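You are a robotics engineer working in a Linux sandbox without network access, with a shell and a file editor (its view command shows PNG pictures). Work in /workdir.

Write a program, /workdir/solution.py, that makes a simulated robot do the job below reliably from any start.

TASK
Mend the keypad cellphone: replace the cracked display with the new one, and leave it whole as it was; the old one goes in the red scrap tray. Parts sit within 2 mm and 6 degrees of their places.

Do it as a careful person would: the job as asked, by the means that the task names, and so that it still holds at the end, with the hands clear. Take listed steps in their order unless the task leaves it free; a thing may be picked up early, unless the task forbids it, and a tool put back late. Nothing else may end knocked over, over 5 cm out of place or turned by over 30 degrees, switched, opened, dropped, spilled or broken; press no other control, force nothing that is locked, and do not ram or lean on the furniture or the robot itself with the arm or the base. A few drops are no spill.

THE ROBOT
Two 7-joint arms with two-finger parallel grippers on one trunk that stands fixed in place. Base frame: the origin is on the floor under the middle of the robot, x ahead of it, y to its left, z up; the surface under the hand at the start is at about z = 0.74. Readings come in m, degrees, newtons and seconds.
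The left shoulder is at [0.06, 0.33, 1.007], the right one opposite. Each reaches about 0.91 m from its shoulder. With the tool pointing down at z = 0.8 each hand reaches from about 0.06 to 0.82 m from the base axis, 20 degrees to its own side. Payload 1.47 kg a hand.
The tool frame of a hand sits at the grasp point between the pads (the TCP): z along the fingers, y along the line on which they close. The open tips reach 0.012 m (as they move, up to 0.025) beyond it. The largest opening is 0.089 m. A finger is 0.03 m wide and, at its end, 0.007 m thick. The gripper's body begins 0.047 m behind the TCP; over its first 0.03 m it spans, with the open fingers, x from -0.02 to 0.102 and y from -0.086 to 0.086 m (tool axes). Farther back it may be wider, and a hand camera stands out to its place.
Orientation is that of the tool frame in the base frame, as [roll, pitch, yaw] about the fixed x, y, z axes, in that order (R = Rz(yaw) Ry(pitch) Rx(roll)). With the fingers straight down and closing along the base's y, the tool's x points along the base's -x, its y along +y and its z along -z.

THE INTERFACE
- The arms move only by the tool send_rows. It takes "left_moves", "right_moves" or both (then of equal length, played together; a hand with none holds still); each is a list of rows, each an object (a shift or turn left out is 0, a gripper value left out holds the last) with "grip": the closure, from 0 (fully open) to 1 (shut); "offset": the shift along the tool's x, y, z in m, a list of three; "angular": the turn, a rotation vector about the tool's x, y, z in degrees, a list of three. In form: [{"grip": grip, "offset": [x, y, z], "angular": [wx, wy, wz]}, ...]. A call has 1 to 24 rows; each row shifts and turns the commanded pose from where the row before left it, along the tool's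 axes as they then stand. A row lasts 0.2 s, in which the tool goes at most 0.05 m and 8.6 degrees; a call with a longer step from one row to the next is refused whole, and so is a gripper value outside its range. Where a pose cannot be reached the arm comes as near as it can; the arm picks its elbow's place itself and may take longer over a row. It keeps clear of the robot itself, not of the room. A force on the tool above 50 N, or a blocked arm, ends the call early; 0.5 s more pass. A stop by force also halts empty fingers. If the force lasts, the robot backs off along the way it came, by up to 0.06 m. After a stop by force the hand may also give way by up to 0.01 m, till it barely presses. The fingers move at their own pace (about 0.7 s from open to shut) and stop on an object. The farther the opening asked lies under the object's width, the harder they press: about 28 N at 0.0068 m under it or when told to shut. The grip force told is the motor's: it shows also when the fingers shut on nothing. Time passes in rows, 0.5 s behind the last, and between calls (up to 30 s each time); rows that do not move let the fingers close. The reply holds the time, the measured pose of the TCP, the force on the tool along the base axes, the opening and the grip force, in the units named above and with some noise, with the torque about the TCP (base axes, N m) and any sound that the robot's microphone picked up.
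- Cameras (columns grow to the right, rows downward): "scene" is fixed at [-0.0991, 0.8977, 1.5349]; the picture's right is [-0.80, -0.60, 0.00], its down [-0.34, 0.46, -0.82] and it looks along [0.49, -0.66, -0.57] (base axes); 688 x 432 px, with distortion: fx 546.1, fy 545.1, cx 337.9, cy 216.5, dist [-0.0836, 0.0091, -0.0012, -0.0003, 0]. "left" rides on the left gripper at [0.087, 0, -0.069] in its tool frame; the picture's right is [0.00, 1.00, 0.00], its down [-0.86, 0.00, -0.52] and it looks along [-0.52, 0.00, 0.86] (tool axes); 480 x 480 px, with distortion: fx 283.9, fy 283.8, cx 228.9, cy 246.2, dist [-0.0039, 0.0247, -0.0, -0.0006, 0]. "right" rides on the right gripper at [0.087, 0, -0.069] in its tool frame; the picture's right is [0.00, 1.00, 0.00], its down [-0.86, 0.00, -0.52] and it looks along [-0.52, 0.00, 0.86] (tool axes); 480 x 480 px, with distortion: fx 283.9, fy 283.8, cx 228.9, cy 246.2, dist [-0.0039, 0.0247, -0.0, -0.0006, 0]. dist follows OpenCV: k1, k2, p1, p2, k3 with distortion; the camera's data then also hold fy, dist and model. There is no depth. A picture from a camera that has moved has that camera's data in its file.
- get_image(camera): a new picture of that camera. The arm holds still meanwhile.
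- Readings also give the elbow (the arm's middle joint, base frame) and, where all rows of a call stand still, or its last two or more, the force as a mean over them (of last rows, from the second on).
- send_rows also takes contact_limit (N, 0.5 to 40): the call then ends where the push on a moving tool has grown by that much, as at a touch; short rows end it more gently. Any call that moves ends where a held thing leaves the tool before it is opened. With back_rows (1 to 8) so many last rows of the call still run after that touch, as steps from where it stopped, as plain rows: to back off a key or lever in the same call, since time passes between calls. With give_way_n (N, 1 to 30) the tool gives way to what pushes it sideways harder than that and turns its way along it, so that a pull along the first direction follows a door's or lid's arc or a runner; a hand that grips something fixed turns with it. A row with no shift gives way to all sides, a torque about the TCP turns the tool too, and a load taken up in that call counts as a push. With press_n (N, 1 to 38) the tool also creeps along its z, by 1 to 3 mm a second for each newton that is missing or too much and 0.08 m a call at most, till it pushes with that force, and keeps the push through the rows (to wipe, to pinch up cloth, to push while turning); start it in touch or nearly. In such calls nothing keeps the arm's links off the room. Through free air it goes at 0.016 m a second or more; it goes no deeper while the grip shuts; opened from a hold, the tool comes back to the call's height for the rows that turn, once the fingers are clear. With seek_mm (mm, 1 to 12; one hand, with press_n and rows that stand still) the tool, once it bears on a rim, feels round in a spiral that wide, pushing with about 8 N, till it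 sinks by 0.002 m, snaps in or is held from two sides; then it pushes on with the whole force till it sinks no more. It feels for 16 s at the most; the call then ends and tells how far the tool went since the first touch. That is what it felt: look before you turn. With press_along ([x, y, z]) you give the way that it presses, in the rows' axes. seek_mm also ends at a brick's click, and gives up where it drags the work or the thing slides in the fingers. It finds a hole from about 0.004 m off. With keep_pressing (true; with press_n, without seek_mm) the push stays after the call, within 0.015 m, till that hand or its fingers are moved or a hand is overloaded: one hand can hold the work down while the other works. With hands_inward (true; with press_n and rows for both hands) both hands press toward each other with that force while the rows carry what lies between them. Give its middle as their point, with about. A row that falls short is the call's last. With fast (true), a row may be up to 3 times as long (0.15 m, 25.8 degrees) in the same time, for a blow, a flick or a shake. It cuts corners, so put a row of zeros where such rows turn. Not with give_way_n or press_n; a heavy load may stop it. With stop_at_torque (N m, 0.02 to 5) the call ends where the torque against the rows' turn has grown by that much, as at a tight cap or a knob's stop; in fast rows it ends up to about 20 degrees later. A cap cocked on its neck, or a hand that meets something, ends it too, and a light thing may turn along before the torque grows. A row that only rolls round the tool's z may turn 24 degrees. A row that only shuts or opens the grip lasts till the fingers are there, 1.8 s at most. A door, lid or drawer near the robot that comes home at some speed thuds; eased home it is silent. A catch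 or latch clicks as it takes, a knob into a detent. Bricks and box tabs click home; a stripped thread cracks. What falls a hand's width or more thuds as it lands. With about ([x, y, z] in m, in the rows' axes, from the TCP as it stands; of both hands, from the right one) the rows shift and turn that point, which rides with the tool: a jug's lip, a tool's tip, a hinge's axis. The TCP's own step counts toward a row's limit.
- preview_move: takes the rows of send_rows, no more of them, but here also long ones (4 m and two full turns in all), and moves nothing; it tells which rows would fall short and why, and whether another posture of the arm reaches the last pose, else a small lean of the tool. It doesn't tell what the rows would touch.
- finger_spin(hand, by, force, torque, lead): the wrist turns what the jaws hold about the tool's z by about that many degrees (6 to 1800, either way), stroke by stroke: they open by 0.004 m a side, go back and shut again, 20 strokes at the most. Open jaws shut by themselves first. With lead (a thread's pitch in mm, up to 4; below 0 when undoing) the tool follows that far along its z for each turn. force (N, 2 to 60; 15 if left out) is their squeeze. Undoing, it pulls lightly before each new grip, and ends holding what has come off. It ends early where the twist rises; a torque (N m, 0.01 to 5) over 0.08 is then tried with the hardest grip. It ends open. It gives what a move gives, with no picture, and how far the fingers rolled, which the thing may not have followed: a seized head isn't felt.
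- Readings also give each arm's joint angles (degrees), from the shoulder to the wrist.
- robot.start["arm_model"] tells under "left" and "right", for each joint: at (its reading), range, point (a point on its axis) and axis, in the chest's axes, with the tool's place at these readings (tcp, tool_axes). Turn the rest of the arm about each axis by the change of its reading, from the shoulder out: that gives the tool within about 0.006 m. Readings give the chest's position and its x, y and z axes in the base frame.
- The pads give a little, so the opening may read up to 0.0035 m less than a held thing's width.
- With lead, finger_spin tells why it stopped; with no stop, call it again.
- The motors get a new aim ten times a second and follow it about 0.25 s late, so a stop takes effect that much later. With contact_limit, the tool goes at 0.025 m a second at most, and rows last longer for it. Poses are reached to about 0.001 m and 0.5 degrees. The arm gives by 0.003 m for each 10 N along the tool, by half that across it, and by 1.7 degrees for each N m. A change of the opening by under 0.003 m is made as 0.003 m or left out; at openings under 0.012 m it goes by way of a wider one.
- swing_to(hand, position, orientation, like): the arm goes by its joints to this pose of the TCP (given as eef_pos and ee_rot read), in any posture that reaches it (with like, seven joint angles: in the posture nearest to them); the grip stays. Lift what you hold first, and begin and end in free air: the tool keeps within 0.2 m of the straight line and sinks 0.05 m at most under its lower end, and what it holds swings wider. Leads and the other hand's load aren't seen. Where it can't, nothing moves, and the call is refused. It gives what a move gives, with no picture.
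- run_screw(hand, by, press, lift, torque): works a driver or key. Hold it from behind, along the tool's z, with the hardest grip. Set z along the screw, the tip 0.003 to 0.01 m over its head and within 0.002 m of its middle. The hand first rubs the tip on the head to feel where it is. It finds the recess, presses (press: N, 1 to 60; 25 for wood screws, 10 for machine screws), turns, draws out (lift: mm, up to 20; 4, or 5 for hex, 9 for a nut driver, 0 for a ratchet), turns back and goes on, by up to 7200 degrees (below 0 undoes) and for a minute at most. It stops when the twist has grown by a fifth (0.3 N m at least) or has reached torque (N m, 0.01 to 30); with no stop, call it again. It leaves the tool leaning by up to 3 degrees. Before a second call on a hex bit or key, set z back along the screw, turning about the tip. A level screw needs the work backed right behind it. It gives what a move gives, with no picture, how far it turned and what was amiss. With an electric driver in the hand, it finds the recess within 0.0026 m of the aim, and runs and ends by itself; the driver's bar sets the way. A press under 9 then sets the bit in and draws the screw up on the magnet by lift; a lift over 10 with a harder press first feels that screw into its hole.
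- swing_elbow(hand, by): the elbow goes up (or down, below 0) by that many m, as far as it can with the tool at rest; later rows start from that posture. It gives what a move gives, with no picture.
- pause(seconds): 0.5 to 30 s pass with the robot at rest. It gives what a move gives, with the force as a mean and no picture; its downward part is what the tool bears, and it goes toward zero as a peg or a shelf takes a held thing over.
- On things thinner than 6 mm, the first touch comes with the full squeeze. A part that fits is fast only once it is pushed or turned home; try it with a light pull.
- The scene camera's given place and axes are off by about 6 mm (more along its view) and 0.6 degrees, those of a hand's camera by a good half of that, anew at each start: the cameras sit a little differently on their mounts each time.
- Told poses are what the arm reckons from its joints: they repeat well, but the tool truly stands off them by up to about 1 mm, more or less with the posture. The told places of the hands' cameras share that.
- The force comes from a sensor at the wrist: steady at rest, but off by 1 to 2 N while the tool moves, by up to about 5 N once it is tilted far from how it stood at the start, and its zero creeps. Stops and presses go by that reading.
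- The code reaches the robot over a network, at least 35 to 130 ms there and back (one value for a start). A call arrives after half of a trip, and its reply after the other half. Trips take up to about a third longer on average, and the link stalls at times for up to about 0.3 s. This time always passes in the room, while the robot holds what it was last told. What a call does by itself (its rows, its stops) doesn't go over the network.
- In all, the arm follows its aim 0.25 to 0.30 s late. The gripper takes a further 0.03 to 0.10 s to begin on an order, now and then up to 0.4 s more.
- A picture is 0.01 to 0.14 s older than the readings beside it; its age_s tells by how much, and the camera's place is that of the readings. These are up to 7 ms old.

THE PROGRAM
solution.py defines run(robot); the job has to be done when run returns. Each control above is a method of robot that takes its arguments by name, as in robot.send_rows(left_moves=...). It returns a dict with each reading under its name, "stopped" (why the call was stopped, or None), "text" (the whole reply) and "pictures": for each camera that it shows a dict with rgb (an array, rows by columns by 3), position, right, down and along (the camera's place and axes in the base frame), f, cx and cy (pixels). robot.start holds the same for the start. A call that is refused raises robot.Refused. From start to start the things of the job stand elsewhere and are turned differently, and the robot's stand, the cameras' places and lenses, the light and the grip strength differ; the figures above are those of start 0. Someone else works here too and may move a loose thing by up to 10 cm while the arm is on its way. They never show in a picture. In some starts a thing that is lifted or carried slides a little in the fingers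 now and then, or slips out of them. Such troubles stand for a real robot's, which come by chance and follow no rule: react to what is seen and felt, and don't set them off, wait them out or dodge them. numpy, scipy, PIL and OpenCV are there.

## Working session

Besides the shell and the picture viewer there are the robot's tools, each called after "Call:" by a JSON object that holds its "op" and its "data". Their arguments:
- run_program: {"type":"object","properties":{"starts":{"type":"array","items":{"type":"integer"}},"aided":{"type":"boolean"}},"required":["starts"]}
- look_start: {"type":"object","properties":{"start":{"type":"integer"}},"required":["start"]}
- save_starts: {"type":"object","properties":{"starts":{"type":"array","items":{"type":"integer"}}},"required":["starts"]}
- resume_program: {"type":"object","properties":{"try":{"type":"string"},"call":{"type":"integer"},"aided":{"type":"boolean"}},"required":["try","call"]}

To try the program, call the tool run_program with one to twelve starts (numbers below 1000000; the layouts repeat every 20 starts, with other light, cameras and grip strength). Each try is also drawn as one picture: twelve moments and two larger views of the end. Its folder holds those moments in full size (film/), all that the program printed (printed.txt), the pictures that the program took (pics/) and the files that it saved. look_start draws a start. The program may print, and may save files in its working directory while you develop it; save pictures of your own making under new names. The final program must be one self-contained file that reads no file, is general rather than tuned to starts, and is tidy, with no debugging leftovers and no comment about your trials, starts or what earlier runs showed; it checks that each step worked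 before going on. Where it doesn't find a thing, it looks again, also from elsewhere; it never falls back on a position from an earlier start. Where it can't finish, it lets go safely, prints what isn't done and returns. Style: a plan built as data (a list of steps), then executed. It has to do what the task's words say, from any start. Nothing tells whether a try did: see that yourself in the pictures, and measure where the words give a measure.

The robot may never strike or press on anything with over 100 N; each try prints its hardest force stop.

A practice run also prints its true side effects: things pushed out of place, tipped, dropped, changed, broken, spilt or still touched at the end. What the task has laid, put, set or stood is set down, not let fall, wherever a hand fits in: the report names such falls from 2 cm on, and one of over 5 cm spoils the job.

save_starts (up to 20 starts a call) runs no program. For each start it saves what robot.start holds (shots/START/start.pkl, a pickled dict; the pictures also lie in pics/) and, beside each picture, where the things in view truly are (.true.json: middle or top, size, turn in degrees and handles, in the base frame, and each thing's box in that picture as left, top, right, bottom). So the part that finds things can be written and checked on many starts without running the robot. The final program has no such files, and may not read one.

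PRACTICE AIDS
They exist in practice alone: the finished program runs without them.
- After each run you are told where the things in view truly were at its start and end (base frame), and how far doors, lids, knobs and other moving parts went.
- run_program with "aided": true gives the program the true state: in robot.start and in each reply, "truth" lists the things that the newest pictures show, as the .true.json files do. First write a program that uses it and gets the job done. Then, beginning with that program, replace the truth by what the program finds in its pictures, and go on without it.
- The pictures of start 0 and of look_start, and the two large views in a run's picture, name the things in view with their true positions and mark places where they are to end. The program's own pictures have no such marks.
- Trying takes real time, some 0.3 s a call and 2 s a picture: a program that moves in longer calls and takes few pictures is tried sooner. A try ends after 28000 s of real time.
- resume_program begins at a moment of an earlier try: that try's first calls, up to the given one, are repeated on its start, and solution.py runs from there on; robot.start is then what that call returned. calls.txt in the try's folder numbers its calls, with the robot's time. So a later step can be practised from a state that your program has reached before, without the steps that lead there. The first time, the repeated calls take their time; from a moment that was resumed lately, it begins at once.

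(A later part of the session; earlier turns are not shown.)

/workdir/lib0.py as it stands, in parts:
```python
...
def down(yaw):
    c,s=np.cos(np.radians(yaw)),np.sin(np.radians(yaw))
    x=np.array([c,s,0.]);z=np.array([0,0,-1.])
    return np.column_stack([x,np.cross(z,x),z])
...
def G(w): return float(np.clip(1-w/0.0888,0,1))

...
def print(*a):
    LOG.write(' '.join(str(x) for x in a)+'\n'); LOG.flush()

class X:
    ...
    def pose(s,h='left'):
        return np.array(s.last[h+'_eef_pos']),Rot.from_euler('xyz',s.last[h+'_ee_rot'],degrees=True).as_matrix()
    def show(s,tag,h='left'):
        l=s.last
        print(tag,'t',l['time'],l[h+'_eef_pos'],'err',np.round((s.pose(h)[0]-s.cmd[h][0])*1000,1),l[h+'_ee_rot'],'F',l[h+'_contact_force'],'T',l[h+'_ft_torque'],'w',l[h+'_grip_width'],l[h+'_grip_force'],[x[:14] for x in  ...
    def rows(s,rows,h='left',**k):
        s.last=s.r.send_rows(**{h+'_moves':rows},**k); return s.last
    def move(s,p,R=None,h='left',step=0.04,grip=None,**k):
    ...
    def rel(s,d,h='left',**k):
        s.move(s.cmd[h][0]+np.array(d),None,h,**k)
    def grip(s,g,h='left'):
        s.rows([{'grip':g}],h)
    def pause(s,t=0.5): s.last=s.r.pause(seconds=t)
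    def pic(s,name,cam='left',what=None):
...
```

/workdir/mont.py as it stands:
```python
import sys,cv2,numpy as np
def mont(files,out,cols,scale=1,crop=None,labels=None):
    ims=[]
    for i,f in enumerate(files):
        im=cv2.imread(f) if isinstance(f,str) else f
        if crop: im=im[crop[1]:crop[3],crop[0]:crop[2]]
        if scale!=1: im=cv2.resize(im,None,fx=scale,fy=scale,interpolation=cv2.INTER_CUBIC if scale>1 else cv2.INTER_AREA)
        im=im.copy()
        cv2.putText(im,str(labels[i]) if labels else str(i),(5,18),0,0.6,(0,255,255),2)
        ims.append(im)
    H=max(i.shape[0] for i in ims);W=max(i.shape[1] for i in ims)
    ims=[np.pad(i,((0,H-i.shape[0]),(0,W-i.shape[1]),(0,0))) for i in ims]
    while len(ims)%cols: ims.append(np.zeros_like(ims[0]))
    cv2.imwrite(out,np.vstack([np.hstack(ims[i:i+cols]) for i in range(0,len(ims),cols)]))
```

```bash
cd /workdir; cat runs/008_start0/log.txt | sed "s/ T \[[^]]*\]//" | cut -c1-160 | grep -v "^at"; python3 -c "
from mont import *
d='runs/008_start0/'
mont([d+f'i{i}.png' for i in [0,1,4,6,8,9]],'my/a.png',3,2,crop=(120,190,330,390))
"
```

```text
rib touch 0.020 tip 0.7734 t 107.3 [0.4584, 0.0432, 0.7987] err [0.4 0.2 0. ] [179.9, -0.1, -89.9] F [-0.2, -0.2, 0.2] w 0.0196 0.1 ['stopped in row']
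rib touch 0.030 tip 0.7746 t 110.6 [0.4583, 0.0431, 0.7995] err [0.3 0.1 0. ] [179.9, -0.1, -89.9] F [-0.4, -0.4, 0.4] w 0.0296 0.0 ['stopped in row']
rib touch 0.033 tip 0.7742 t 113.9 [0.4582, 0.0431, 0.799] err [0.2 0.1 0. ] [179.9, -0.1, -89.9] F [-0.4, -0.3, 0.4] w 0.0329 0.0 ['stopped in row']
rib touch 0.040 tip 0.7728 t 117.0 [0.4581, 0.0432, 0.797] err [0.1 0.2 0. ] [179.9, -0.1, -89.9] F [-0.3, -0.2, 0.0] w 0.0396 0.0 ['stopped in row']
top touch 0.7565 t 122.2 [0.3441, 0.1902, 0.7818] err [1.1 0.2 0. ] [180.0, 0.2, -85.4] F [-0.1, -0.2, 0.8] w 0.0196 0.0 ['stopped in row']
board touch 0.7450 t 127.4 [0.3437, 0.1906, 0.7692] err [0.7 0.6 0. ] [179.9, 0.2, -84.9] F [-0.1, 0.0, 0.2] w 0.0396 0.1 ['stopped in row']
a t 129.0 [0.3435, 0.1906, 0.7794] err [0.5 0.6 0.9] [180.0, 0.1, -84.9] F [-0.2, -0.3, -0.2] w 0.0396 0.1 []
grip t 130.7 [0.3438, 0.1905, 0.7783] err [ 0.8  0.5 -0.2] [180.0, 0.2, -84.9] F [-0.2, -0.1, -0.1] w 0.0329 27.4 []
      i1 new display [0.344, 0.19, 0.755] -85.0 0 [0.753, 0.757]
      i2 new display [0.343, 0.189, 0.796] -85.0 0 [0.794, 0.797]
      i3 new display [0.458, 0.043, 0.796] -90.0 0 [0.794, 0.798]
      i4 new display [0.458, 0.042, 0.781] -90.0 0 [0.779, 0.783]
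   touch t 140.4 [0.4585, 0.043, 0.7992] err [0.5 0.  0. ] [179.9, -0.1, -90.0] F [-0.4, -0.1, 0.1] w 0.0329 26.8 ['stopped in row']
   touch t 145.1 [0.4584, 0.043, 0.7993] err [-0.1  0.   0. ] [179.9, -0.1, -90.0] F [-0.2, 0.1, -0.2] w 0.0329 27.4 ['stopped in row']
   touch t 149.6 [0.4599, 0.043, 0.7998] err [0.9 0.  0. ] [179.9, -0.1, -90.0] F [0.1, -0.1, 0.2] w 0.0329 27.6 ['stopped in row']
   touch t 154.2 [0.46, 0.0427, 0.7999] err [ 0.5 -0.3  0. ] [179.9, -0.1, -90.1] F [0.1, -0.3, 0.2] w 0.0329 27.1 ['stopped in row']
   touch t 158.8 [0.4611, 0.0428, 0.8] err [ 0.6 -0.2  0. ] [179.9, -0.1, -90.0] F [0.1, -0.3, 0.0] w 0.0329 27.3 ['stopped in row']
   touch t 163.3 [0.4576, 0.0428, 0.7995] err [ 0.1 -0.2  0. ] [179.9, -0.1, -90.1] F [0.1, 0.0, -0.1] w 0.0329 27.5 ['stopped in row']
   touch t 167.9 [0.4574, 0.0427, 0.7994] err [ 0.4 -0.3  0. ] [179.9, -0.1, -90.1] F [0.0, -0.5, 0.1] w 0.0329 27.5 ['stopped in row']
   touch t 172.6 [0.4568, 0.0429, 0.7995] err [ 0.3 -0.1  0. ] [179.9, -0.2, -90.1] F [0.0, -0.3, 0.4] w 0.0329 27.2 ['stopped in row']
   touch t 177.1 [0.4557, 0.0427, 0.7997] err [ 0.2 -0.3  0. ] [179.9, -0.2, -90.1] F [-0.2, -0.4, 0.2] w 0.0329 27.5 ['stopped in row']
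   touch t 181.8 [0.4582, 0.0435, 0.7991] err [0.2 0.  0. ] [179.9, -0.2, -90.0] F [0.0, -0.3, 0.4] w 0.0329 27.5 ['stopped in row']
   touch t 186.3 [0.4583, 0.0435, 0.7992] err [ 0.3 -0.5  0. ] [179.9, -0.1, -90.1] F [0.0, -0.4, 0.3] w 0.0329 27.5 ['stopped in row']
   touch t 190.9 [0.4586, 0.0445, 0.7994] err [0.6 0.  0. ] [179.9, -0.1, -90.1] F [0.2, -0.1, 0.1] w 0.0329 27.2 ['stopped in row']
   touch t 195.4 [0.4579, 0.0456, 0.7998] err [-0.1  0.1  0. ] [179.9, -0.2, -90.1] F [0.2, -0.3, 0.3] w 0.0329 27.0 ['stopped in row']
   touch t 199.8 [0.4581, 0.0424, 0.7997] err [ 0.1 -0.1  0. ] [179.9, -0.2, -90.0] F [0.0, -0.1, 0.2] w 0.0329 27.9 ['stopped in row']
   touch t 204.4 [0.4585, 0.0418, 0.7994] err [ 0.5 -0.2  0. ] [179.9, -0.2, -90.0] F [-0.1, 0.0, 0.5] w 0.0329 26.7 ['stopped in row']
   touch t 209.0 [0.4586, 0.0416, 0.7993] err [0.6 0.1 0. ] [179.9, -0.2, -90.0] F [0.1, -0.3, 0.0] w 0.0329 27.8 ['stopped in row']
   touch t 213.6 [0.4585, 0.0402, 0.7995] err [ 0.5 -0.3  0. ] [179.9, -0.2, -90.0] F [0.1, -0.1, 0.1] w 0.0329 27.6 ['stopped in row']
   touch t 218.2 [0.4584, 0.0427, 0.7994] err [ 0.4 -0.3  0. ] [179.9, -0.2, -90.0] F [0.1, -0.1, 0.4] w 0.0329 27.2 ['stopped in row']
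      i5 new display [0.458, 0.042, 0.781] -90.0 0 [0.779, 0.783]
   touch t 221.3 [0.4585, 0.0429, 0.7995] err [ 0.5 -0.1  0. ] [179.9, -0.1, -90.0] F [-0.1, 0.4, 0.0] w 0.0329 27.3 ['stopped in row']
      i6 new display [0.458, 0.042, 0.776] -90.0 0 [0.774, 0.778]
push t 222.2 [0.4588, 0.0429, 0.7995] err [ 0.8 -0.1  1. ] [-180.0, -0.2, -90.0] F [-0.4, 0.8, 2.0] w 0.0329 26.9 []
push t 223.0 [0.4588, 0.0429, 0.7995] err [ 0.8 -0.1  2. ] [-180.0, -0.2, -90.0] F [-1.0, 1.3, 4.5] w 0.0329 27.3 []
push t 223.8 [0.4589, 0.0429, 0.7995] err [ 0.9 -0.1  3. ] [179.9, -0.2, -90.0] F [-1.9, 1.8, 6.6] w 0.0329 26.6 []
push t 224.6 [0.4589, 0.0429, 0.7995] err [ 0.9 -0.1  4. ] [179.9, -0.2, -89.9] F [-2.7, 2.4, 8.5] w 0.0329 27.3 []
      i7 new display [0.459, 0.042, 0.776] -90.0 1 [0.774, 0.778]
back t 225.5 [0.4589, 0.0429, 0.7995] err [ 0.9 -0.1  0. ] [179.9, -0.1, -90.0] F [0.4, -0.2, 0.4] w 0.0329 27.1 []
      i8 new display [0.458, 0.043, 0.775] -90.0 0 [0.773, 0.777]
      i9 new display [0.458, 0.043, 0.775] -90.0 0 [0.773, 0.777]
```

View /workdir/my/a.png

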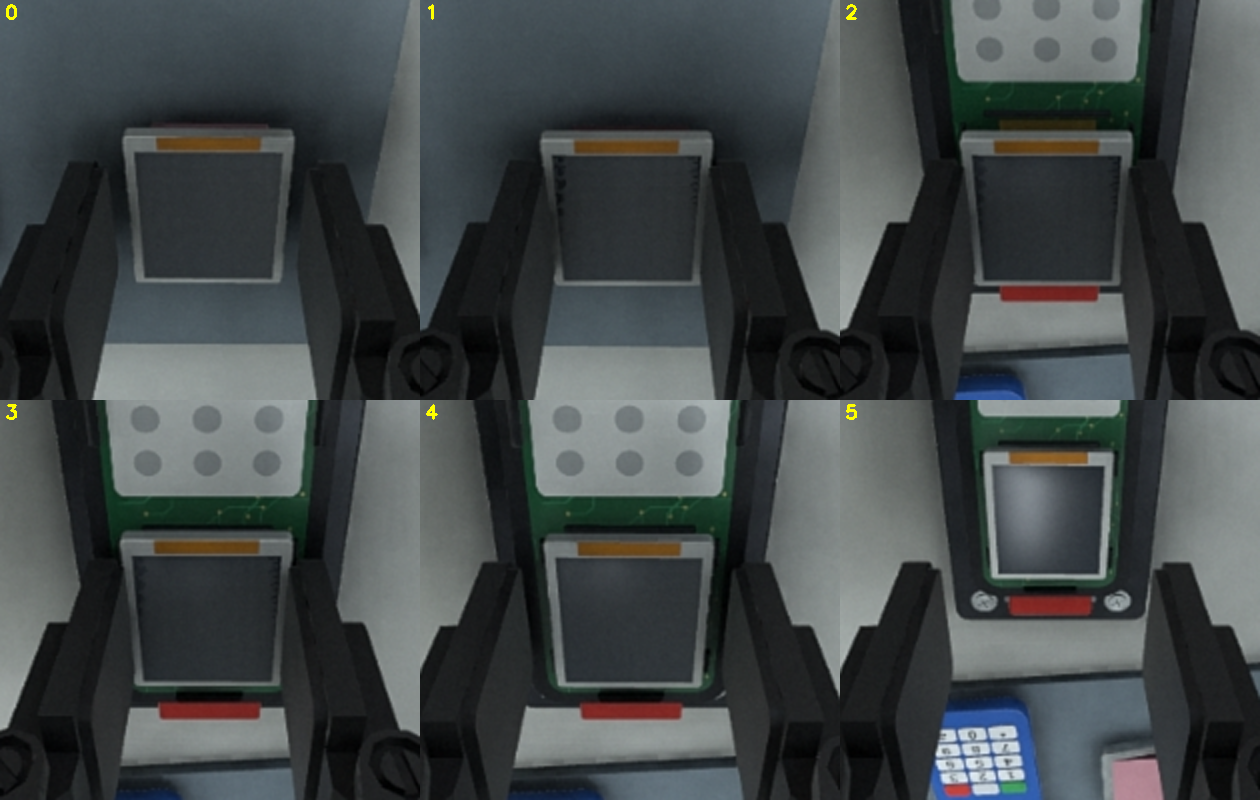

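```bash
cd /workdir; cat lib0.py > solution.py; cat >> solution.py <<'E'

def run(robot):
    x=X(robot)
    R=down(-90); P=np.array([0.458,0.043]); RB=down(-85)
    x.move([*P,0.85],R,grip=G(0.046))
    x.move([*P,0.803],R,step=0.01)
    x.move([*P,0.79],R,step=0.001,contact_limit=2); x.show('touch')
    x.rel([0,0,0.0015]); x.show('b')
    x.grip(G(0.031)); x.show('grip')
    P=x.pose()[0][:2]; z0=x.pose()[0][2]
    for d in [(0,0),(0.7,0),(1.4,0),(2.1,0),(-0.7,0),(-1.4,0),(-2.1,0),(0,0.7),(0,1.4),(0,2.1),(0,-0.7),(0,-1.4),(0,-2.1),(0,0)]:
        x.rel([0,0,0.016],step=0.002); x.show('up')
        q=P+np.array(d)/1000
        x.move([*q,z0+0.007],R)
        x.move([*q,z0-0.008],R,step=0.001,contact_limit=2); x.show('touch'+str(d)+str(np.round((x.pose()[0]-[*P,z0])*1000,1)))
        x.rel([0,0,-0.006],step=0.001); x.show('    push'+str(np.round((x.pose()[0]-[*P,z0])*1000,1)))
        x.pic('j',what='retainer')
E
```

```text
(no output)
```

Call:
{"op": "resume_program", "data": {"try": "005_start0", "call": 44, "aided": true}}

```text
start 0: the program ran to its end; ended at 157 s after 75 calls; force stops 0; side effects: kp retainer is still touched; picture: runs/009_start0/film.png
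truly, at the start (base frame, m): new display middle [0.343, 0.19, 0.755], turned -85.0 degrees; steel display retainer middle [0.458, 0.043, 0.775], turned -90.0 degrees; blue keypad cover middle [0.458, 0.017, 0.777], turned -90.0 degrees; cracked display middle [0.458, 0.043, 0.775], turned -90.0 degrees; red scrap tray top [0.463, -0.151, 0.744], turned -90.0 degrees; red scrap tray middle [0.463, -0.151, 0.752], turned -90.0 degrees; small parts board middle [0.415, 0.196, 0.746], turned -85.0 degrees; screen spray bottle middle [0.473, 0.33, 0.797], turned -90.0 degrees; teal spray cap middle [0.328, 0.332, 0.758], turned 90.0 degrees; black spray nozzle middle [0.393, 0.335, 0.748], turned 90.0 degrees; keypad cellphone leaflet middle [0.696, 0.097, 0.873], turned -89.0 degrees
truly, at the end (base frame, m): new display middle [0.343, 0.19, 0.755], turned -85.0 degrees; steel display retainer middle [0.458, 0.043, 0.776], turned -90.0 degrees; blue keypad cover middle [0.487, 0.202, 0.752], turned -85.0 degrees; cracked display middle [0.458, 0.043, 0.775], turned -90.0 degrees; red scrap tray top [0.463, -0.151, 0.744], turned -90.0 degrees; small parts board middle [0.415, 0.196, 0.746], turned -85.0 degrees; red scrap tray middle [0.463, -0.151, 0.752], turned -90.0 degrees; keypad cellphone leaflet middle [0.696, 0.097, 0.873], turned -89.0 degrees; screen spray bottle middle [0.473, 0.33, 0.797], turned -90.0 degrees; black spray nozzle middle [0.393, 0.335, 0.748], turned 90.0 degrees; teal spray cap middle [0.328, 0.332, 0.758], turned 90.0 degrees
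```

```bash
cd /workdir; cat runs/009_start0/log.txt | sed "s/ T \[[^]]*\]//; s/ t [0-9.]* \[[^]]*\] err \[[^]]*\]//; s/steel display retainer//; s/stopped in row//" | cut -c1-160
```

```text
touch [179.7, 0.2, -89.9] F [0.0, -0.1, 0.1] w 0.0459 0.2 ['']
b [179.8, 0.3, -90.0] F [-0.1, -0.2, 0.1] w 0.0459 0.0 []
grip [179.8, 0.3, -89.9] F [0.0, -0.2, 0.2] w 0.0389 27.3 []
up [179.8, 0.2, -89.9] F [-0.1, -0.2, 0.0] w 0.0389 27.1 ['heard: pop']
touch(0, 0)[-0.1 -0.1  0.8] [179.8, 0.3, -89.9] F [-0.1, -0.1, 0.4] w 0.0389 27.1 ['']
    push[ 0.3 -0.4  0.6] [179.8, 0.2, -89.9] F [-3.6, 2.2, 12.1] w 0.0389 27.7 []
      j  [0.458, 0.043, 0.776] -90.0 0 [0.774, 0.779]
up [179.8, 0.3, -89.9] F [0.0, 0.0, 0.1] w 0.0389 27.4 []
touch(0.7, 0)[ 0.5 -0.1  2.1] [179.7, 0.3, -90.0] F [-2.1, 0.0, -0.1] w 0.0389 27.6 ['']
    push[ 0.5 -0.3  1. ] [179.7, 0.2, -90.0] F [-3.8, 2.1, 8.2] w 0.0389 27.3 []
      j  [0.459, 0.043, 0.776] -90.0 0 [0.774, 0.779]
up [179.8, 0.3, -89.9] F [0.0, -0.2, -0.1] w 0.0389 27.6 []
touch(1.4, 0)[0.5 0.2 2.8] [179.7, 0.3, -90.0] F [-1.9, -0.8, -0.2] w 0.0389 27.5 ['']
    push[ 0.7 -0.1  1. ] [179.6, 0.2, -90.0] F [-5.7, 0.9, 7.9] w 0.0389 27.3 []
      j  [0.459, 0.043, 0.776] -90.0 0 [0.774, 0.779]
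up [179.8, 0.3, -89.9] F [0.0, -0.2, 0.0] w 0.0389 27.1 []
touch(2.1, 0)[ 0.6 -0.3  1.7] [179.6, 0.3, -90.0] F [-2.9, 0.0, 0.1] w 0.0389 27.0 ['']
    push[ 0.7 -0.4  1. ] [179.5, 0.3, -90.0] F [-6.9, 3.1, 9.9] w 0.0389 27.1 []
      j  [0.459, 0.043, 0.776] -90.0 0 [0.774, 0.779]
up [179.8, 0.2, -89.9] F [0.0, 0.0, -0.2] w 0.0389 27.8 []
touch(-0.7, 0)[-0.3  0.1  1.3] [179.8, 0.3, -89.9] F [0.0, -0.1, 0.3] w 0.0389 26.8 ['']
    push[ 0.3 -0.3  0.9] [179.8, 0.1, -89.9] F [-3.5, 1.8, 11.7] w 0.0389 27.6 []
      j  [0.458, 0.043, 0.776] -90.0 0 [0.774, 0.779]
up [179.8, 0.3, -89.9] F [-0.1, -0.2, -0.1] w 0.0389 26.8 []
touch(-1.4, 0)[-0.8 -0.2  1.2] [179.8, 0.2, -89.9] F [0.5, -0.6, 0.7] w 0.0389 27.0 ['']
    push[-0.3 -0.6  1. ] [179.9, 0.2, -89.9] F [-1.7, 1.2, 11.5] w 0.0389 26.7 []
      j  [0.458, 0.043, 0.776] -90.0 0 [0.774, 0.779]
up [179.8, 0.3, -89.9] F [-0.1, -0.2, -0.3] w 0.0389 27.1 []
touch(-2.1, 0)[-1.9  0.   3.4] [179.8, 0.2, -89.9] F [-0.4, -0.1, 0.4] w 0.0389 27.7 ['']
    push[-0.7 -0.3  1.2] [179.9, 0.1, -89.9] F [0.7, 1.1, 7.2] w 0.0389 27.4 []
      j  [0.458, 0.043, 0.776] -90.0 0 [0.774, 0.779]
up [179.8, 0.3, -89.9] F [-0.2, -0.2, -0.4] w 0.0389 27.3 []
touch(0, 0.7)[0.1 0.3 1.1] [179.7, 0.3, -89.9] F [-0.2, -0.5, 0.4] w 0.0389 27.4 ['']
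    push[ 0.4 -0.1  0.9] [179.8, 0.2, -89.9] F [-3.8, 1.4, 11.6] w 0.0389 27.2 []
      j  [0.458, 0.043, 0.776] -90.0 0 [0.774, 0.779]
up [179.8, 0.3, -89.9] F [-0.5, -0.4, -0.4] w 0.0389 27.3 []
touch(0, 1.4)[-0.3  0.4  2.5] [179.8, 0.2, -89.9] F [0.2, -1.5, -0.4] w 0.0389 27.2 ['']
    push[0.5 0.3 0.9] [179.8, 0.1, -90.0] F [-2.7, -1.4, 7.2] w 0.0389 27.5 []
      j  [0.458, 0.044, 0.776] -90.0 0 [0.774, 0.779]
up [179.7, 0.3, -89.9] F [-0.2, -0.3, -0.5] w 0.0389 27.5 []
touch(0, 2.1)[0.2 2.4 3.4] [179.7, 0.2, -89.9] F [-0.3, -0.1, 0.2] w 0.0389 27.8 ['']
    push[0.6 2.2 1. ] [179.7, 0.1, -89.9] F [-3.1, 2.0, 8.1] w 0.0389 27.0 []
      j  [0.459, 0.045, 0.777] -90.0 0 [0.774, 0.779]
up [179.8, 0.3, -89.9] F [0.0, -0.2, -0.1] w 0.0389 27.6 []
touch(0, -0.7)[ 0.3 -0.1  3.1] [179.8, 0.2, -89.9] F [0.0, -0.3, -0.3] w 0.0389 27.5 ['']
    push[ 0.5 -0.4  1. ] [179.7, 0.2, -89.9] F [-3.6, 2.2, 8.7] w 0.0389 27.3 []
      j  [0.459, 0.043, 0.776] -90.0 0 [0.774, 0.779]
up [179.8, 0.3, -89.9] F [-0.2, -0.3, -0.4] w 0.0389 27.2 []
touch(0, -1.4)[ 0.3 -0.7  2.6] [179.7, 0.4, -89.9] F [-1.0, 1.7, -0.5] w 0.0389 27.3 ['']
    push[ 0.3 -0.8  1. ] [179.8, 0.4, -89.9] F [-2.4, 4.1, 8.1] w 0.0389 27.5 []
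      j  [0.458, 0.043, 0.776] -90.0 0 [0.774, 0.779]
up [179.8, 0.3, -89.9] F [0.0, -0.4, -0.2] w 0.0389 26.8 []
touch(0, -2.1)[ 0.1 -0.7  1.5] [179.7, 0.4, -89.9] F [-0.8, 2.3, -0.3] w 0.0389 26.9 ['']
    push[ 0.3 -0.7  1. ] [179.7, 0.4, -89.8] F [-3.5, 5.3, 8.7] w 0.0389 27.0 []
      j  [0.458, 0.043, 0.776] -90.0 0 [0.774, 0.779]
up [179.8, 0.3, -89.9] F [0.2, -0.1, -0.2] w 0.0389 26.8 []
touch(0, 0)[0.4 0.  1.1] [179.8, 0.3, -89.9] F [0.1, -0.5, 0.1] w 0.0389 27.5 ['']
    push[ 0.5 -0.4  0.9] [179.8, 0.2, -89.9] F [-3.7, 1.7, 11.5] w 0.0389 27.6 []
      j  [0.458, 0.043, 0.776] -90.0 0 [0.774, 0.779]
```

```bash
cd /workdir; tail -1 runs/009_start0/calls.txt; cat lib0.py > solution.py; cat >> solution.py <<'E'

def run(robot):
    x=X(robot)
    R=down(-90); P=np.array([0.458,0.043]); RB=down(-85)
    x.move([*P,0.85],R,grip=G(0.046))
    x.move([*P,0.803],R,step=0.01)
    x.move([*P,0.79],R,step=0.001,contact_limit=2); x.show('touch')
    x.rel([0,0,0.0015]); x.show('b')
    x.grip(G(0.031)); x.show('grip')
    P=x.pose()[0][:2]; z0=x.pose()[0][2]
    def rp(): return str(np.round((x.pose()[0]-[*P,z0])*1000,1))
    x.rel([0,0,0.016],step=0.002); x.show('up')
    x.move([*P,z0-0.008],R,step=0.001,contact_limit=2); x.show('touch'+rp())
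    for i in range(7):
        x.rel([0,0,-0.002],step=0.001); x.show('    push'+rp())
        if 'heard' in x.last['text']: break
    x.pic('j',what='retainer')
    x.move([*P,z0],R); x.show('relax'+rp())
    x.rel([0,0,0.016],step=0.002); x.show('up')
    x.move([*P,z0-0.008],R,step=0.001,contact_limit=2); x.show('touch'+rp())
    x.rows([{}]*8,press_n=30); x.show('press'+rp()); print(x.last['text'][-300:])
    x.pause(); x.show('pause'+rp())
    x.cmd['left']=(x.pose()[0],R)
    x.grip(G(0.046)); x.show('open'); x.rel([0,0,0.04]); x.show('up'); x.pic('j',what='retainer')
    a=np.radians(5); b=np.array([0.415,0.196])+0.072*np.array([np.cos(a),np.sin(a)])
    x.move([*b,0.83],RB,grip=G(0.058)); x.move([*b,0.7729],RB,step=0.01); x.grip(G(0.039)); x.show('grip')
    x.move([*b,0.82],RB); P=np.array([0.458,0.017]); z0=0.798
    x.move([*P,0.82],R)
    for d in [(0,0),(1,0),(2,0),(-1,0),(-2,0),(0,1),(0,2),(0,-1),(0,-2),(0,0)]:
        q=P+np.array(d)/1000
        x.move([*q,z0+0.007],R)
        x.move([*q,z0-0.008],R,step=0.001,contact_limit=2); x.show('touch'+str(d)+rp())
        x.rel([0,0,-0.003],step=0.001); x.show('    push'+rp())
        x.rel([0,0,0.012],step=0.002)
    x.move([*q,z0-0.008],R,step=0.001,contact_limit=2)
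    for i in range(8):
        x.rel([0,0,-0.002],step=0.001); x.show('    push'+rp())
        if 'heard' in x.last['text']: break
    x.pic('j',what='cover')
    x.move([*P,z0],R); x.grip(G(0.058)); x.rel([0,0,0.05]);x.pic('j',what='cover')
E
```

```text
119 156.8 s get_image
```

Call:
{"op": "resume_program", "data": {"try": "005_start0", "call": 44, "aided": true}}

```text
start 0: the program ran to its end; ended at 174 s after 82 calls; force stops 0; side effects: none; picture: runs/010_start0/film.png
truly, at the start (base frame, m): new display middle [0.343, 0.19, 0.755], turned -85.0 degrees; steel display retainer middle [0.458, 0.043, 0.775], turned -90.0 degrees; blue keypad cover middle [0.458, 0.017, 0.777], turned -90.0 degrees; cracked display middle [0.458, 0.043, 0.775], turned -90.0 degrees; red scrap tray top [0.463, -0.151, 0.744], turned -90.0 degrees; red scrap tray middle [0.463, -0.151, 0.752], turned -90.0 degrees; small parts board middle [0.415, 0.196, 0.746], turned -85.0 degrees; screen spray bottle middle [0.473, 0.33, 0.797], turned -90.0 degrees; teal spray cap middle [0.328, 0.332, 0.758], turned 90.0 degrees; black spray nozzle middle [0.393, 0.335, 0.748], turned 90.0 degrees; keypad cellphone leaflet middle [0.696, 0.097, 0.873], turned -89.0 degrees
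truly, at the end (base frame, m): new display middle [0.342, 0.189, 0.755], turned -85.0 degrees; steel display retainer middle [0.458, 0.044, 0.777], turned -90.0 degrees; blue keypad cover middle [0.458, 0.017, 0.778], turned -90.0 degrees; cracked display middle [0.458, 0.043, 0.775], turned -90.0 degrees; red scrap tray top [0.463, -0.151, 0.744], turned -90.0 degrees; red scrap tray middle [0.463, -0.151, 0.752], turned -90.0 degrees; small parts board middle [0.413, 0.195, 0.746], turned -85.0 degrees; keypad cellphone leaflet middle [0.696, 0.097, 0.873], turned -89.0 degrees; screen spray bottle middle [0.473, 0.33, 0.797], turned -90.0 degrees; black spray nozzle middle [0.393, 0.335, 0.748], turned 90.0 degrees; teal spray cap middle [0.328, 0.332, 0.758], turned 90.0 degrees
```

```bash
cd /workdir; cat runs/010_start0/log.txt | sed "s/ T \[[^]]*\]//; s/ t [0-9.]* \[[^]]*\] err \[[^]]*\]//; s/steel display retainer//; s/stopped in row//" | cut -c1-260
```

```text
touch [179.7, 0.2, -89.9] F [0.0, -0.1, 0.1] w 0.0459 0.2 ['']
b [179.8, 0.3, -90.0] F [-0.2, -0.1, 0.1] w 0.0459 0.0 []
grip [179.8, 0.3, -89.9] F [-0.1, -0.2, 0.1] w 0.0389 27.2 []
up [179.8, 0.3, -89.9] F [-0.1, 0.0, 0.1] w 0.0389 27.0 ['heard: pop']
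touch[ 0.  -0.1  1.1] [179.8, 0.3, -89.9] F [-0.2, 0.0, 0.2] w 0.0389 27.1 ['']
    push[ 0.2 -0.2  1. ] [179.8, 0.2, -89.9] F [-1.4, 1.0, 4.3] w 0.0389 27.0 []
    push[ 0.3 -0.1  1. ] [179.8, 0.1, -89.9] F [-2.0, 0.9, 7.6] w 0.0389 27.3 []
    push[ 0.3 -0.2  0.9] [179.8, 0.2, -89.9] F [-3.8, 2.2, 12.1] w 0.0389 27.3 []
    push[ 0.3 -0.3  0.9] [179.7, 0.1, -89.9] F [-5.4, 3.4, 16.1] w 0.0389 27.3 []
    push[ 0.3 -0.2  0.8] [179.7, 0.1, -89.9] F [-7.3, 4.7, 20.4] w 0.0389 26.9 []
    push[ 0.5 -0.7  0. ] [179.7, 0.0, -89.9] F [-8.5, 5.6, 23.6] w 0.0389 27.3 []
    push[ 0.5 -0.7 -0.3] [179.8, 0.0, -89.9] F [-10.7, 7.3, 28.6] w 0.0389 27.4 []
      j  [0.458, 0.043, 0.776] -90.0 0 [0.774, 0.779]
relax[ 0.2 -0.5  0. ] [179.8, 0.2, -89.9] F [0.1, -0.2, 2.4] w 0.0389 27.2 []
up [179.8, 0.3, -89.9] F [0.0, 0.0, -0.1] w 0.0389 27.2 []
touch[-0.3  0.1  0.3] [179.8, 0.3, -89.9] F [0.1, 0.0, 0.3] w 0.0389 26.8 ['']
press[ 0.4 -0.4  0. ] [179.9, 0.0, -89.9] F [-12.0, 8.1, 30.7] w 0.0389 27.3 []
orce: 0.0
right_joint angles: [52.5, -76.6, -30.7, 136.6, -33.0, 113.9, -150.1]
right_elbow: [-0.086, -0.5641, 1.119]
left joints allow a turn about the tool's z of: [160.0, -270.0]
chest position: [-0.0008, 0.0001, 1.007]
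chest axes: [[1.0, 0.0, 0.0007], [0.0, 1.0, -0.0001], [-0.0007, 0.0001, 1.0]]
pause[ 0.4 -0.5  0. ] [179.9, 0.0, -89.9] F [-12.0, 8.0, 30.8] w 0.0389 27.9 []
open [179.9, 0.0, -89.9] F [-0.2, -0.1, 0.2] w 0.0459 0.1 []
up [179.9, 0.0, -89.9] F [0.0, -0.2, 0.0] w 0.0459 0.0 []
      j  [0.458, 0.043, 0.777] -90.0 0 [0.774, 0.779]
grip [-179.9, 0.0, -85.0] F [-5.0, 4.2, 23.2] w 0.0466 26.6 []
touch(0, 0)[ 0.1  0.5 -2.4] [-179.9, -0.1, -90.1] F [-0.2, -0.1, 0.3] w 0.0466 27.3 ['']
    push[ 0.1  0.5 -2.5] [-179.9, -0.1, -90.1] F [-3.1, 2.2, 7.6] w 0.0466 26.5 []
touch(1, 0)[ 0.   0.6 -2.2] [180.0, 0.0, -90.0] F [-0.7, -0.5, -0.4] w 0.0466 26.4 ['']
    push[ 0.1  0.6 -2.3] [179.9, 0.0, -90.0] F [-3.4, 1.7, 6.2] w 0.0466 26.6 []
touch(2, 0)[ 0.2  0.7 -2.1] [180.0, 0.0, -90.0] F [-0.8, -0.3, 0.2] w 0.0466 26.6 ['']
    push[ 0.2  0.5 -2.5] [179.6, 0.1, -90.1] F [-5.6, 2.5, 7.1] w 0.0466 26.5 []
touch(-1, 0)[-0.2  0.7 -1.8] [-180.0, 0.0, -90.0] F [0.9, -0.6, 0.2] w 0.0466 26.5 ['']
    push[-0.1  0.6 -2.2] [-179.7, -0.1, -90.0] F [2.2, 0.5, 4.0] w 0.0466 26.3 []
touch(-2, 0)[-2.4  0.1  1.3] [180.0, 0.1, -90.0] F [-0.5, 0.0, 0.5] w 0.0466 26.2 ['']
    push[-2.4  0.4  0.2] [-179.8, 0.2, -90.0] F [-2.2, 0.9, 5.2] w 0.0466 26.2 []
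touch(0, 1)[ 0.1  1.  -2.3] [180.0, 0.0, -90.0] F [0.1, -0.1, 0.3] w 0.0466 26.3 ['']
    push[ 0.   1.2 -2.4] [-179.9, 0.0, -90.0] F [-0.3, -0.6, 5.5] w 0.0466 26.7 []
touch(0, 2)[-0.3  1.3 -1.9] [180.0, 0.0, -90.0] F [0.4, -1.1, -0.5] w 0.0466 26.1 ['']
    push[-0.1  1.4 -2.4] [-179.8, -0.1, -90.1] F [1.0, -2.0, 3.1] w 0.0466 26.0 []
touch(0, -1)[-0.2  0.4 -1.5] [-180.0, 0.1, -90.0] F [1.3, 1.6, -0.6] w 0.0466 25.9 ['']
    push[-0.1  0.4 -2.3] [-179.9, 0.0, -90.0] F [0.4, 2.9, 3.4] w 0.0466 26.4 []
touch(0, -2)[-0.3 -1.8 -1.9] [-180.0, 0.0, -90.1] F [0.2, -0.4, 0.0] w 0.0466 26.3 ['']
    push[-0.2 -1.9 -2.1] [-179.9, 0.2, -90.0] F [-0.7, -0.2, 5.1] w 0.0466 26.3 []
touch(0, 0)[ 0.2  0.6 -2.2] [-180.0, 0.0, -90.0] F [0.2, -0.4, 0.1] w 0.0466 26.1 ['']
    push[ 0.2  0.5 -2.3] [-179.9, 0.0, -90.0] F [-1.8, 2.9, 6.7] w 0.0466 26.4 []
    push[ 0.1  0.4 -2.3] [-180.0, 0.0, -90.0] F [1.0, 1.3, 1.9] w 0.0466 26.1 []
    push[ 0.1  0.3 -2.3] [-180.0, 0.0, -90.0] F [-1.1, 2.6, 6.6] w 0.0466 26.5 []
    push[ 0.1  0.3 -2.5] [-180.0, 0.0, -90.0] F [-2.3, 3.5, 9.7] w 0.0466 26.7 []
    push[ 0.1  0.3 -2.6] [-180.0, 0.0, -90.0] F [-2.8, 3.4, 13.6] w 0.0466 26.9 []
    push[ 0.1  0.3 -2.7] [-180.0, -0.1, -90.0] F [-4.6, 5.0, 17.8] w 0.0466 27.8 []
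    push[ 0.   0.7 -2.9] [-180.0, 0.0, -90.0] F [-6.2, 6.2, 21.7] w 0.0466 27.4 []
    push[ 0.   0.7 -3. ] [179.9, 0.0, -90.0] F [-7.7, 7.3, 25.9] w 0.0466 27.9 []
    push[ 0.1  0.7 -3.2] [179.9, -0.1, -90.0] F [-9.5, 8.7, 29.6] w 0.0466 27.5 []
      j blue keypad cover [0.458, 0.017, 0.778] -90.0 0 [0.774, 0.782]
      j blue keypad cover [0.458, 0.017, 0.778] -90.0 0 [0.774, 0.781]
```

```bash
cd /workdir; cat lib0.py > solution.py; cat >> solution.py <<'E'

def run(robot):
    x=X(robot)
    R=down(-90); P=np.array([0.458,0.043]); RB=down(-85)
    x.move([*P,0.85],R,grip=G(0.046))
    x.move([*P,0.803],R,step=0.01)
    x.move([*P,0.79],R,step=0.001,contact_limit=2); x.show('touch')
    x.rel([0,0,0.0015]); x.show('b')
    x.grip(G(0.031)); x.show('grip'); x.pic('k0')
    P=x.pose()[0][:2]; z0=x.pose()[0][2]
    def rp(): return str(np.round((x.pose()[0]-[*P,z0])*1000,1))
    x.rel([0,0,0.016],step=0.002); x.show('up'); x.pic('k1')
    x.move([*P,z0-0.008],R,step=0.001,contact_limit=2); x.show('touch'+rp()); x.pic('k2')
    x.grip(G(0.046)); x.pic('k3',what='retainer'); x.move([*P,z0+0.012]); x.grip(G(0.028))
    x.move([*P,z0-0.008],R,step=0.001,contact_limit=2); x.show('touch'+rp())
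    for i in range(10):
        x.rel([0,0,-0.002],step=0.001); x.show('    push'+rp())
        if 'heard' in x.last['text'] or x.last['left_contact_force'][2]>36: break
    x.pic('k4',what='retainer')
    x.move([*P,z0+0.04],R,step=0.005); x.pic('k5',what='retainer')
    a=np.radians(5); b=np.array([0.415,0.196])+0.072*np.array([np.cos(a),np.sin(a)])
    x.move([*b,0.83],RB,grip=G(0.058)); x.move([*b,0.7729],RB,step=0.01); x.grip(G(0.039)); x.show('grip')
    x.move([*b,0.82],RB); P=np.array([0.458,0.017]); z0=0.798
    x.move([*P,0.82],R)
    x.move([*P,z0+0.007],R)
    x.move([*P,z0-0.008],R,step=0.001,contact_limit=2); x.show('touch'+rp())
    x.rel([0,0,-0.002],step=0.001); x.show('    push'+rp())
    x.rel([0,0,0.002])
    x.grip(G(0.058)); x.pic('k6',what='cover');x.move([*P,z0+0.015]); x.grip(G(0.036))
    x.move([*P,z0-0.008],R,step=0.001,contact_limit=2); x.show('touch'+rp())
    for i in range(10):
        x.rel([0,0,-0.002],step=0.001); x.show('    push'+rp())
        if 'heard' in x.last['text'] or x.last['left_contact_force'][2]>36: break
    x.pic('k7',what='cover')
    x.move([*P,z0+0.05],R,step=0.005);x.pic('k8',what='cover')
E
```

```text
(no output)
```

Call:
{"op": "resume_program", "data": {"try": "005_start0", "call": 44, "aided": true}}

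```text
start 0: the program ran to its end; ended at 100 s after 45 calls; force stops 0; side effects: none; picture: runs/011_start0/film.png
truly, at the start (base frame, m): new display middle [0.343, 0.19, 0.755], turned -85.0 degrees; steel display retainer middle [0.458, 0.043, 0.775], turned -90.0 degrees; blue keypad cover middle [0.458, 0.017, 0.777], turned -90.0 degrees; cracked display middle [0.458, 0.043, 0.775], turned -90.0 degrees; red scrap tray top [0.463, -0.151, 0.744], turned -90.0 degrees; red scrap tray middle [0.463, -0.151, 0.752], turned -90.0 degrees; small parts board middle [0.415, 0.196, 0.746], turned -85.0 degrees; screen spray bottle middle [0.473, 0.33, 0.797], turned -90.0 degrees; teal spray cap middle [0.328, 0.332, 0.758], turned 90.0 degrees; black spray nozzle middle [0.393, 0.335, 0.748], turned 90.0 degrees; keypad cellphone leaflet middle [0.696, 0.097, 0.873], turned -89.0 degrees
truly, at the end (base frame, m): new display middle [0.343, 0.19, 0.755], turned -85.0 degrees; steel display retainer middle [0.458, 0.043, 0.775], turned -90.0 degrees; blue keypad cover middle [0.458, 0.017, 0.777], turned -90.0 degrees; cracked display middle [0.458, 0.043, 0.775], turned -90.0 degrees; red scrap tray top [0.463, -0.151, 0.744], turned -90.0 degrees; red scrap tray middle [0.463, -0.151, 0.752], turned -90.0 degrees; small parts board middle [0.415, 0.196, 0.746], turned -85.0 degrees; keypad cellphone leaflet middle [0.696, 0.097, 0.873], turned -89.0 degrees; screen spray bottle middle [0.473, 0.33, 0.797], turned -90.0 degrees; black spray nozzle middle [0.393, 0.335, 0.748], turned 90.0 degrees; teal spray cap middle [0.328, 0.332, 0.758], turned 90.0 degrees
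```

```bash
cd /workdir; cat runs/011_start0/log.txt | sed "s/ T \[[^]]*\]//; s/ t [0-9.]* \[[^]]*\] err \[[^]]*\]//; s/steel display retainer//; s/stopped in row//" | cut -c1-260
```

```text
touch [179.7, 0.2, -89.9] F [0.0, -0.1, 0.1] w 0.0459 0.2 ['']
b [179.8, 0.3, -90.0] F [-0.2, -0.1, 0.1] w 0.0459 0.0 []
grip [179.8, 0.3, -89.9] F [-0.1, -0.2, 0.1] w 0.0389 27.2 []
up [179.8, 0.2, -89.9] F [-0.2, -0.1, -0.2] w 0.0389 27.1 ['heard: pop']
touch[ 0.  -0.3  1.2] [179.8, 0.3, -89.9] F [0.0, 0.0, 0.1] w 0.0389 27.0 ['']
      k3  [0.458, 0.043, 0.777] -90.0 0 [0.774, 0.779]
touch[-0.2 -0.3  6.3] [179.8, 0.2, -89.9] F [0.1, 0.0, 1.0] w 0.0281 0.1 ['']
    push[ 0.  -0.3  6.1] [179.8, 0.2, -89.9] F [-1.0, 1.0, 4.3] w 0.0281 0.0 []
    push[ 0.2 -0.3  5.9] [179.9, 0.1, -89.9] F [-1.7, 1.1, 7.8] w 0.0285 0.7 []
    push[ 0.6 -0.5  5.7] [179.8, 0.1, -90.0] F [-3.2, 2.1, 11.8] w 0.0289 2.3 []
    push[ 2.4 -0.8  4.5] [-179.8, 0.1, -89.9] F [0.3, 2.5, 11.0] w 0.0185 0.5 ['heard: snap']
      k4  [0.458, 0.043, 0.775] -90.0 0 [0.773, 0.778]
      k5  [0.458, 0.043, 0.775] -90.0 0 [0.773, 0.778]
grip [179.9, 0.1, -85.0] F [-0.1, -0.1, 0.1] w 0.0466 26.8 []
touch[-0.1  0.1  1.1] [179.8, 0.2, -89.9] F [-0.2, -0.1, 0.6] w 0.0466 27.4 ['']
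    push[ 0.2 -0.1  1. ] [179.9, 0.1, -89.9] F [-0.5, -0.4, 3.6] w 0.0466 27.7 []
      k6 blue keypad cover [0.458, 0.017, 0.778] -90.0 0 [0.774, 0.781]
touch[ 0.  -0.3  7.3] [179.8, 0.2, -89.9] F [-0.3, -0.2, 0.4] w 0.0359 0.1 ['']
    push[ 0.1 -0.3  7.1] [180.0, 0.1, -89.9] F [-0.3, -0.5, 3.2] w 0.0359 0.0 []
    push[ 0.4 -0.3  6.8] [179.9, 0.0, -89.9] F [-1.7, 0.5, 7.1] w 0.0363 1.0 []
    push[ 1.  -0.3  6.5] [179.9, 0.0, -89.9] F [-2.9, 1.7, 11.1] w 0.0366 2.3 []
    push[ 1.4 -1.   7.4] [179.8, -0.2, -90.1] F [-1.0, 0.8, 11.8] w 0.034 0.0 []
    push[ 1.5 -1.   7.3] [179.8, -0.5, -90.2] F [-3.3, 3.7, 17.8] w 0.0329 2.6 []
    push[ 1.7 -0.7  6.2] [179.6, -0.5, -90.2] F [-4.9, 5.2, 21.2] w 0.0333 3.6 ['heard: snap']
      k7 blue keypad cover [0.458, 0.017, 0.777] -90.0 0 [0.773, 0.78]
      k8 blue keypad cover [0.458, 0.017, 0.777] -90.0 0 [0.773, 0.78]
```

```bash
cd /workdir; cat lib0.py > solution.py; cat >> solution.py <<'E'

def run(robot):
    x=X(robot)
    R=down(-90); P0=np.array([0.458,0.043]); RB=down(-85)
    def press(rp,fmax=34):
        rad=x.cmd['left'][0][:2]-[0.06,0.33]; rad/=np.linalg.norm(rad)
        for i in range(14):
            F=np.array(x.last['left_contact_force'])
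            x.rel([*(F[:2]*0.0002-rad*0.0006),-0.002],step=0.001); x.show('    push'+rp())
            if 'heard' in x.last['text'] or x.last['left_contact_force'][2]>fmax: break
    for mode in ['side',(0,0.0175,0),(0.028,0,0),(0.023,0,0),(0,0,0.021)]:
        print('MODE',mode)
        x.move([*P0,0.81],R,grip=G(0.046))
        x.move([*P0,0.801],R,step=0.01)
        x.move([*P0,0.79],R,step=0.001,contact_limit=2)
        x.rel([0,0,0.0015])
        x.grip(G(0.031))
        P=x.pose()[0][:2]; z0=x.pose()[0][2]
        def rp(): return str(np.round((x.pose()[0]-[*P,z0])*1000,1))
        x.rel([0,0,0.016],step=0.002); x.show('up')
        x.move([*P,z0-0.008],R,step=0.001,contact_limit=2); x.show('touch'+rp())
        if mode=='side':
            press(rp,20)
            x.move([*P,z0+0.001],R); x.grip(G(0.046))
        else:
            x.grip(G(0.046)); x.move([*P,z0+0.012]); x.grip(G(mode[0]))
            q=P+mode[1:]
            x.move([*q,z0+0.011]); x.move([*q,z0-0.008],R,step=0.001,contact_limit=2); x.show('touch'+rp())
            press(rp)
        x.move([*P,z0+0.02],R,step=0.005); x.pic('k5',what='retainer')
E
```

```text
(no output)
```

Call:
{"op": "resume_program", "data": {"try": "005_start0", "call": 44, "aided": true}}

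```text
start 0: the program ran to its end; ended at 187 s after 103 calls; force stops 0; side effects: none; picture: runs/012_start0/film.png
truly, at the start (base frame, m): new display middle [0.343, 0.19, 0.755], turned -85.0 degrees; steel display retainer middle [0.458, 0.043, 0.775], turned -90.0 degrees; blue keypad cover middle [0.458, 0.017, 0.777], turned -90.0 degrees; cracked display middle [0.458, 0.043, 0.775], turned -90.0 degrees; red scrap tray top [0.463, -0.151, 0.744], turned -90.0 degrees; red scrap tray middle [0.463, -0.151, 0.752], turned -90.0 degrees; small parts board middle [0.415, 0.196, 0.746], turned -85.0 degrees; screen spray bottle middle [0.473, 0.33, 0.797], turned -90.0 degrees; teal spray cap middle [0.328, 0.332, 0.758], turned 90.0 degrees; black spray nozzle middle [0.393, 0.335, 0.748], turned 90.0 degrees; keypad cellphone leaflet middle [0.696, 0.097, 0.873], turned -89.0 degrees
truly, at the end (base frame, m): new display middle [0.343, 0.19, 0.755], turned -85.0 degrees; steel display retainer middle [0.458, 0.043, 0.777], turned -89.0 degrees; blue keypad cover middle [0.487, 0.202, 0.752], turned -85.0 degrees; cracked display middle [0.458, 0.043, 0.775], turned -90.0 degrees; red scrap tray top [0.463, -0.151, 0.744], turned -90.0 degrees; small parts board middle [0.415, 0.196, 0.746], turned -85.0 degrees; red scrap tray middle [0.463, -0.151, 0.752], turned -90.0 degrees; keypad cellphone leaflet middle [0.696, 0.097, 0.873], turned -89.0 degrees; screen spray bottle middle [0.473, 0.33, 0.797], turned -90.0 degrees; black spray nozzle middle [0.393, 0.335, 0.748], turned 90.0 degrees; teal spray cap middle [0.328, 0.332, 0.758], turned 90.0 degrees
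```

```bash
cd /workdir; cat runs/012_start0/log.txt | sed "s/ T \[[^]]*\]//; s/ t [0-9.]* \[[^]]*\] err \[[^]]*\] \[[^]]*\]//; s/steel display retainer//; s/stopped in row//" | cut -c1-260
```

```text
MODE side
up F [-0.3, 0.0, 0.0] w 0.0389 27.4 ['heard: pop']
touch[0.3 0.1 1.3] F [-0.1, -0.1, 1.2] w 0.0389 27.3 ['']
    push[0.3 0.2 1.2] F [0.1, -0.5, 3.9] w 0.0389 27.1 []
    push[ 0.2 -0.1  1.1] F [-0.2, 0.6, 7.3] w 0.0389 27.4 []
    push[ 0.2 -0.2  1. ] F [-0.5, 0.9, 10.6] w 0.0389 27.6 []
    push[-0.1  0.1  0.1] F [-0.8, 0.7, 12.6] w 0.0389 27.3 ['heard: snap']
      k5  [0.458, 0.043, 0.775] -90.0 0 [0.773, 0.778]
MODE (0, 0.0175, 0)
up F [0.0, -0.2, -0.1] w 0.0389 27.4 ['heard: pop']
touch[-0.1 -0.2  1.2] F [0.0, -0.1, 0.6] w 0.0389 27.4 ['']
touch[17.2 -0.1  5.4] F [-0.1, -0.2, 1.1] w 0.0 22.1 ['']
    push[17.4  0.   5.1] F [-0.3, -0.5, 3.3] w 0.0 22.2 []
    push[17.4 -0.2  4.2] F [0.0, 0.3, 4.8] w 0.0 22.2 []
    push[17.3 -0.1  4.1] F [-0.5, 0.5, 8.3] w 0.0 21.9 []
    push[17.3 -0.1  4. ] F [-2.1, 1.5, 12.4] w 0.0 21.8 []
    push[17.2 -0.1  4. ] F [-2.5, 1.3, 15.5] w 0.0 22.6 []
    push[17.2 -0.1  3.9] F [-1.5, 1.7, 18.0] w 0.0 22.3 []
    push[17.1 -0.1  3.9] F [-1.8, 1.3, 20.9] w 0.0 22.0 []
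    push[17.1 -0.1  3.9] F [-2.0, 1.1, 24.1] w 0.0 22.0 []
    push[17.   0.   3.9] F [-1.2, 1.6, 26.9] w 0.0 21.8 []
    push[16.9  0.   3.8] F [-2.5, 1.8, 31.8] w 0.0 22.0 []
    push[16.9  0.   3.8] F [-3.0, 1.6, 35.2] w 0.0 21.9 []
      k5  [0.458, 0.043, 0.777] -88.0 0 [0.774, 0.779]
MODE (0.028, 0, 0)
up F [-0.3, -0.2, -0.2] w 0.0389 27.1 []
touch[ 0.2  0.  -0.1] F [-0.3, -0.2, 0.0] w 0.0389 27.3 ['']
touch[ 0.8 -0.6  6.4] F [-0.3, 0.1, 0.3] w 0.0281 0.1 ['']
    push[ 0.2 -0.4  6.1] F [0.0, -0.4, 3.2] w 0.0281 0.1 []
    push[ 0.3 -0.6  6. ] F [-0.1, 0.8, 6.6] w 0.0281 0.0 []
    push[ 0.3 -0.7  5.8] F [-0.3, 0.9, 9.8] w 0.0281 0.1 []
    push[ 0.2 -0.6  5.6] F [-0.5, 0.5, 12.9] w 0.0285 1.0 []
    push[ 0.1 -0.1  4.9] F [0.3, -0.2, 13.8] w 0.0285 1.4 ['heard: snap']
      k5  [0.458, 0.043, 0.775] -90.0 0 [0.773, 0.778]
MODE (0.023, 0, 0)
up F [-0.1, -0.2, -0.2] w 0.0389 27.2 ['heard: pop']
touch[-0.4 -0.4  3.1] F [0.1, 0.1, -0.2] w 0.0389 27.5 ['']
touch[ 0.  -0.7  6.3] F [0.1, -0.1, 0.4] w 0.0229 0.0 ['']
    push[-0.4 -0.2  6. ] F [0.3, -0.8, 3.3] w 0.0229 0.0 []
    push[-0.4 -0.2  5.8] F [0.2, 0.4, 6.8] w 0.0229 0.0 []
    push[ 0.2 -0.5  5.5] F [-0.6, -0.4, 10.0] w 0.0233 0.1 []
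    push[ 0.3 -0.5  5.3] F [-0.1, 0.3, 13.1] w 0.0233 0.4 []
    push[0.  0.1 4.4] F [-0.9, 0.8, 15.1] w 0.0233 0.5 ['heard: snap']
      k5  [0.458, 0.043, 0.775] -90.0 0 [0.773, 0.778]
MODE (0, 0, 0.021)
up F [0.1, -0.2, -0.3] w 0.0389 27.2 ['heard: pop']
touch[-0.2  0.4  1.3] F [0.1, -0.5, 0.4] w 0.0389 26.8 ['']
touch[-0.1 20.8  5.6] F [0.1, -0.2, 0.9] w 0.0 22.1 ['']
    push[-0.1 20.9  5.2] F [0.1, -0.6, 3.1] w 0.0 22.0 []
    push[-0.2 20.9  4.6] F [0.1, 0.7, 5.4] w 0.0 21.9 []
    push[-0.3 21.   4.5] F [-0.4, 0.6, 8.6] w 0.0 22.2 []
    push[-0.3 21.   4.3] F [-0.6, 0.4, 11.6] w 0.0 22.1 []
    push[-0.4 21.   4.2] F [-1.1, 0.3, 15.0] w 0.0 21.8 []
    push[-0.3 21.   4.2] F [-2.9, 1.3, 19.2] w 0.0 22.0 []
    push[-0.4 21.   4.1] F [-1.7, 1.8, 22.0] w 0.0 21.7 []
    push[-0.4 21.1  4.1] F [-2.2, 1.7, 25.5] w 0.0 22.2 []
    push[-0.5 21.1  4.1] F [-1.6, 2.2, 28.6] w 0.0 21.5 []
    push[-0.7 21.1  4. ] F [-1.4, 1.2, 33.0] w 0.0 22.0 []
    push[-0.7 21.2  4. ] F [-1.7, 1.0, 36.1] w 0.0 22.0 []
      k5  [0.458, 0.043, 0.777] -89.0 0 [0.774, 0.779]
```

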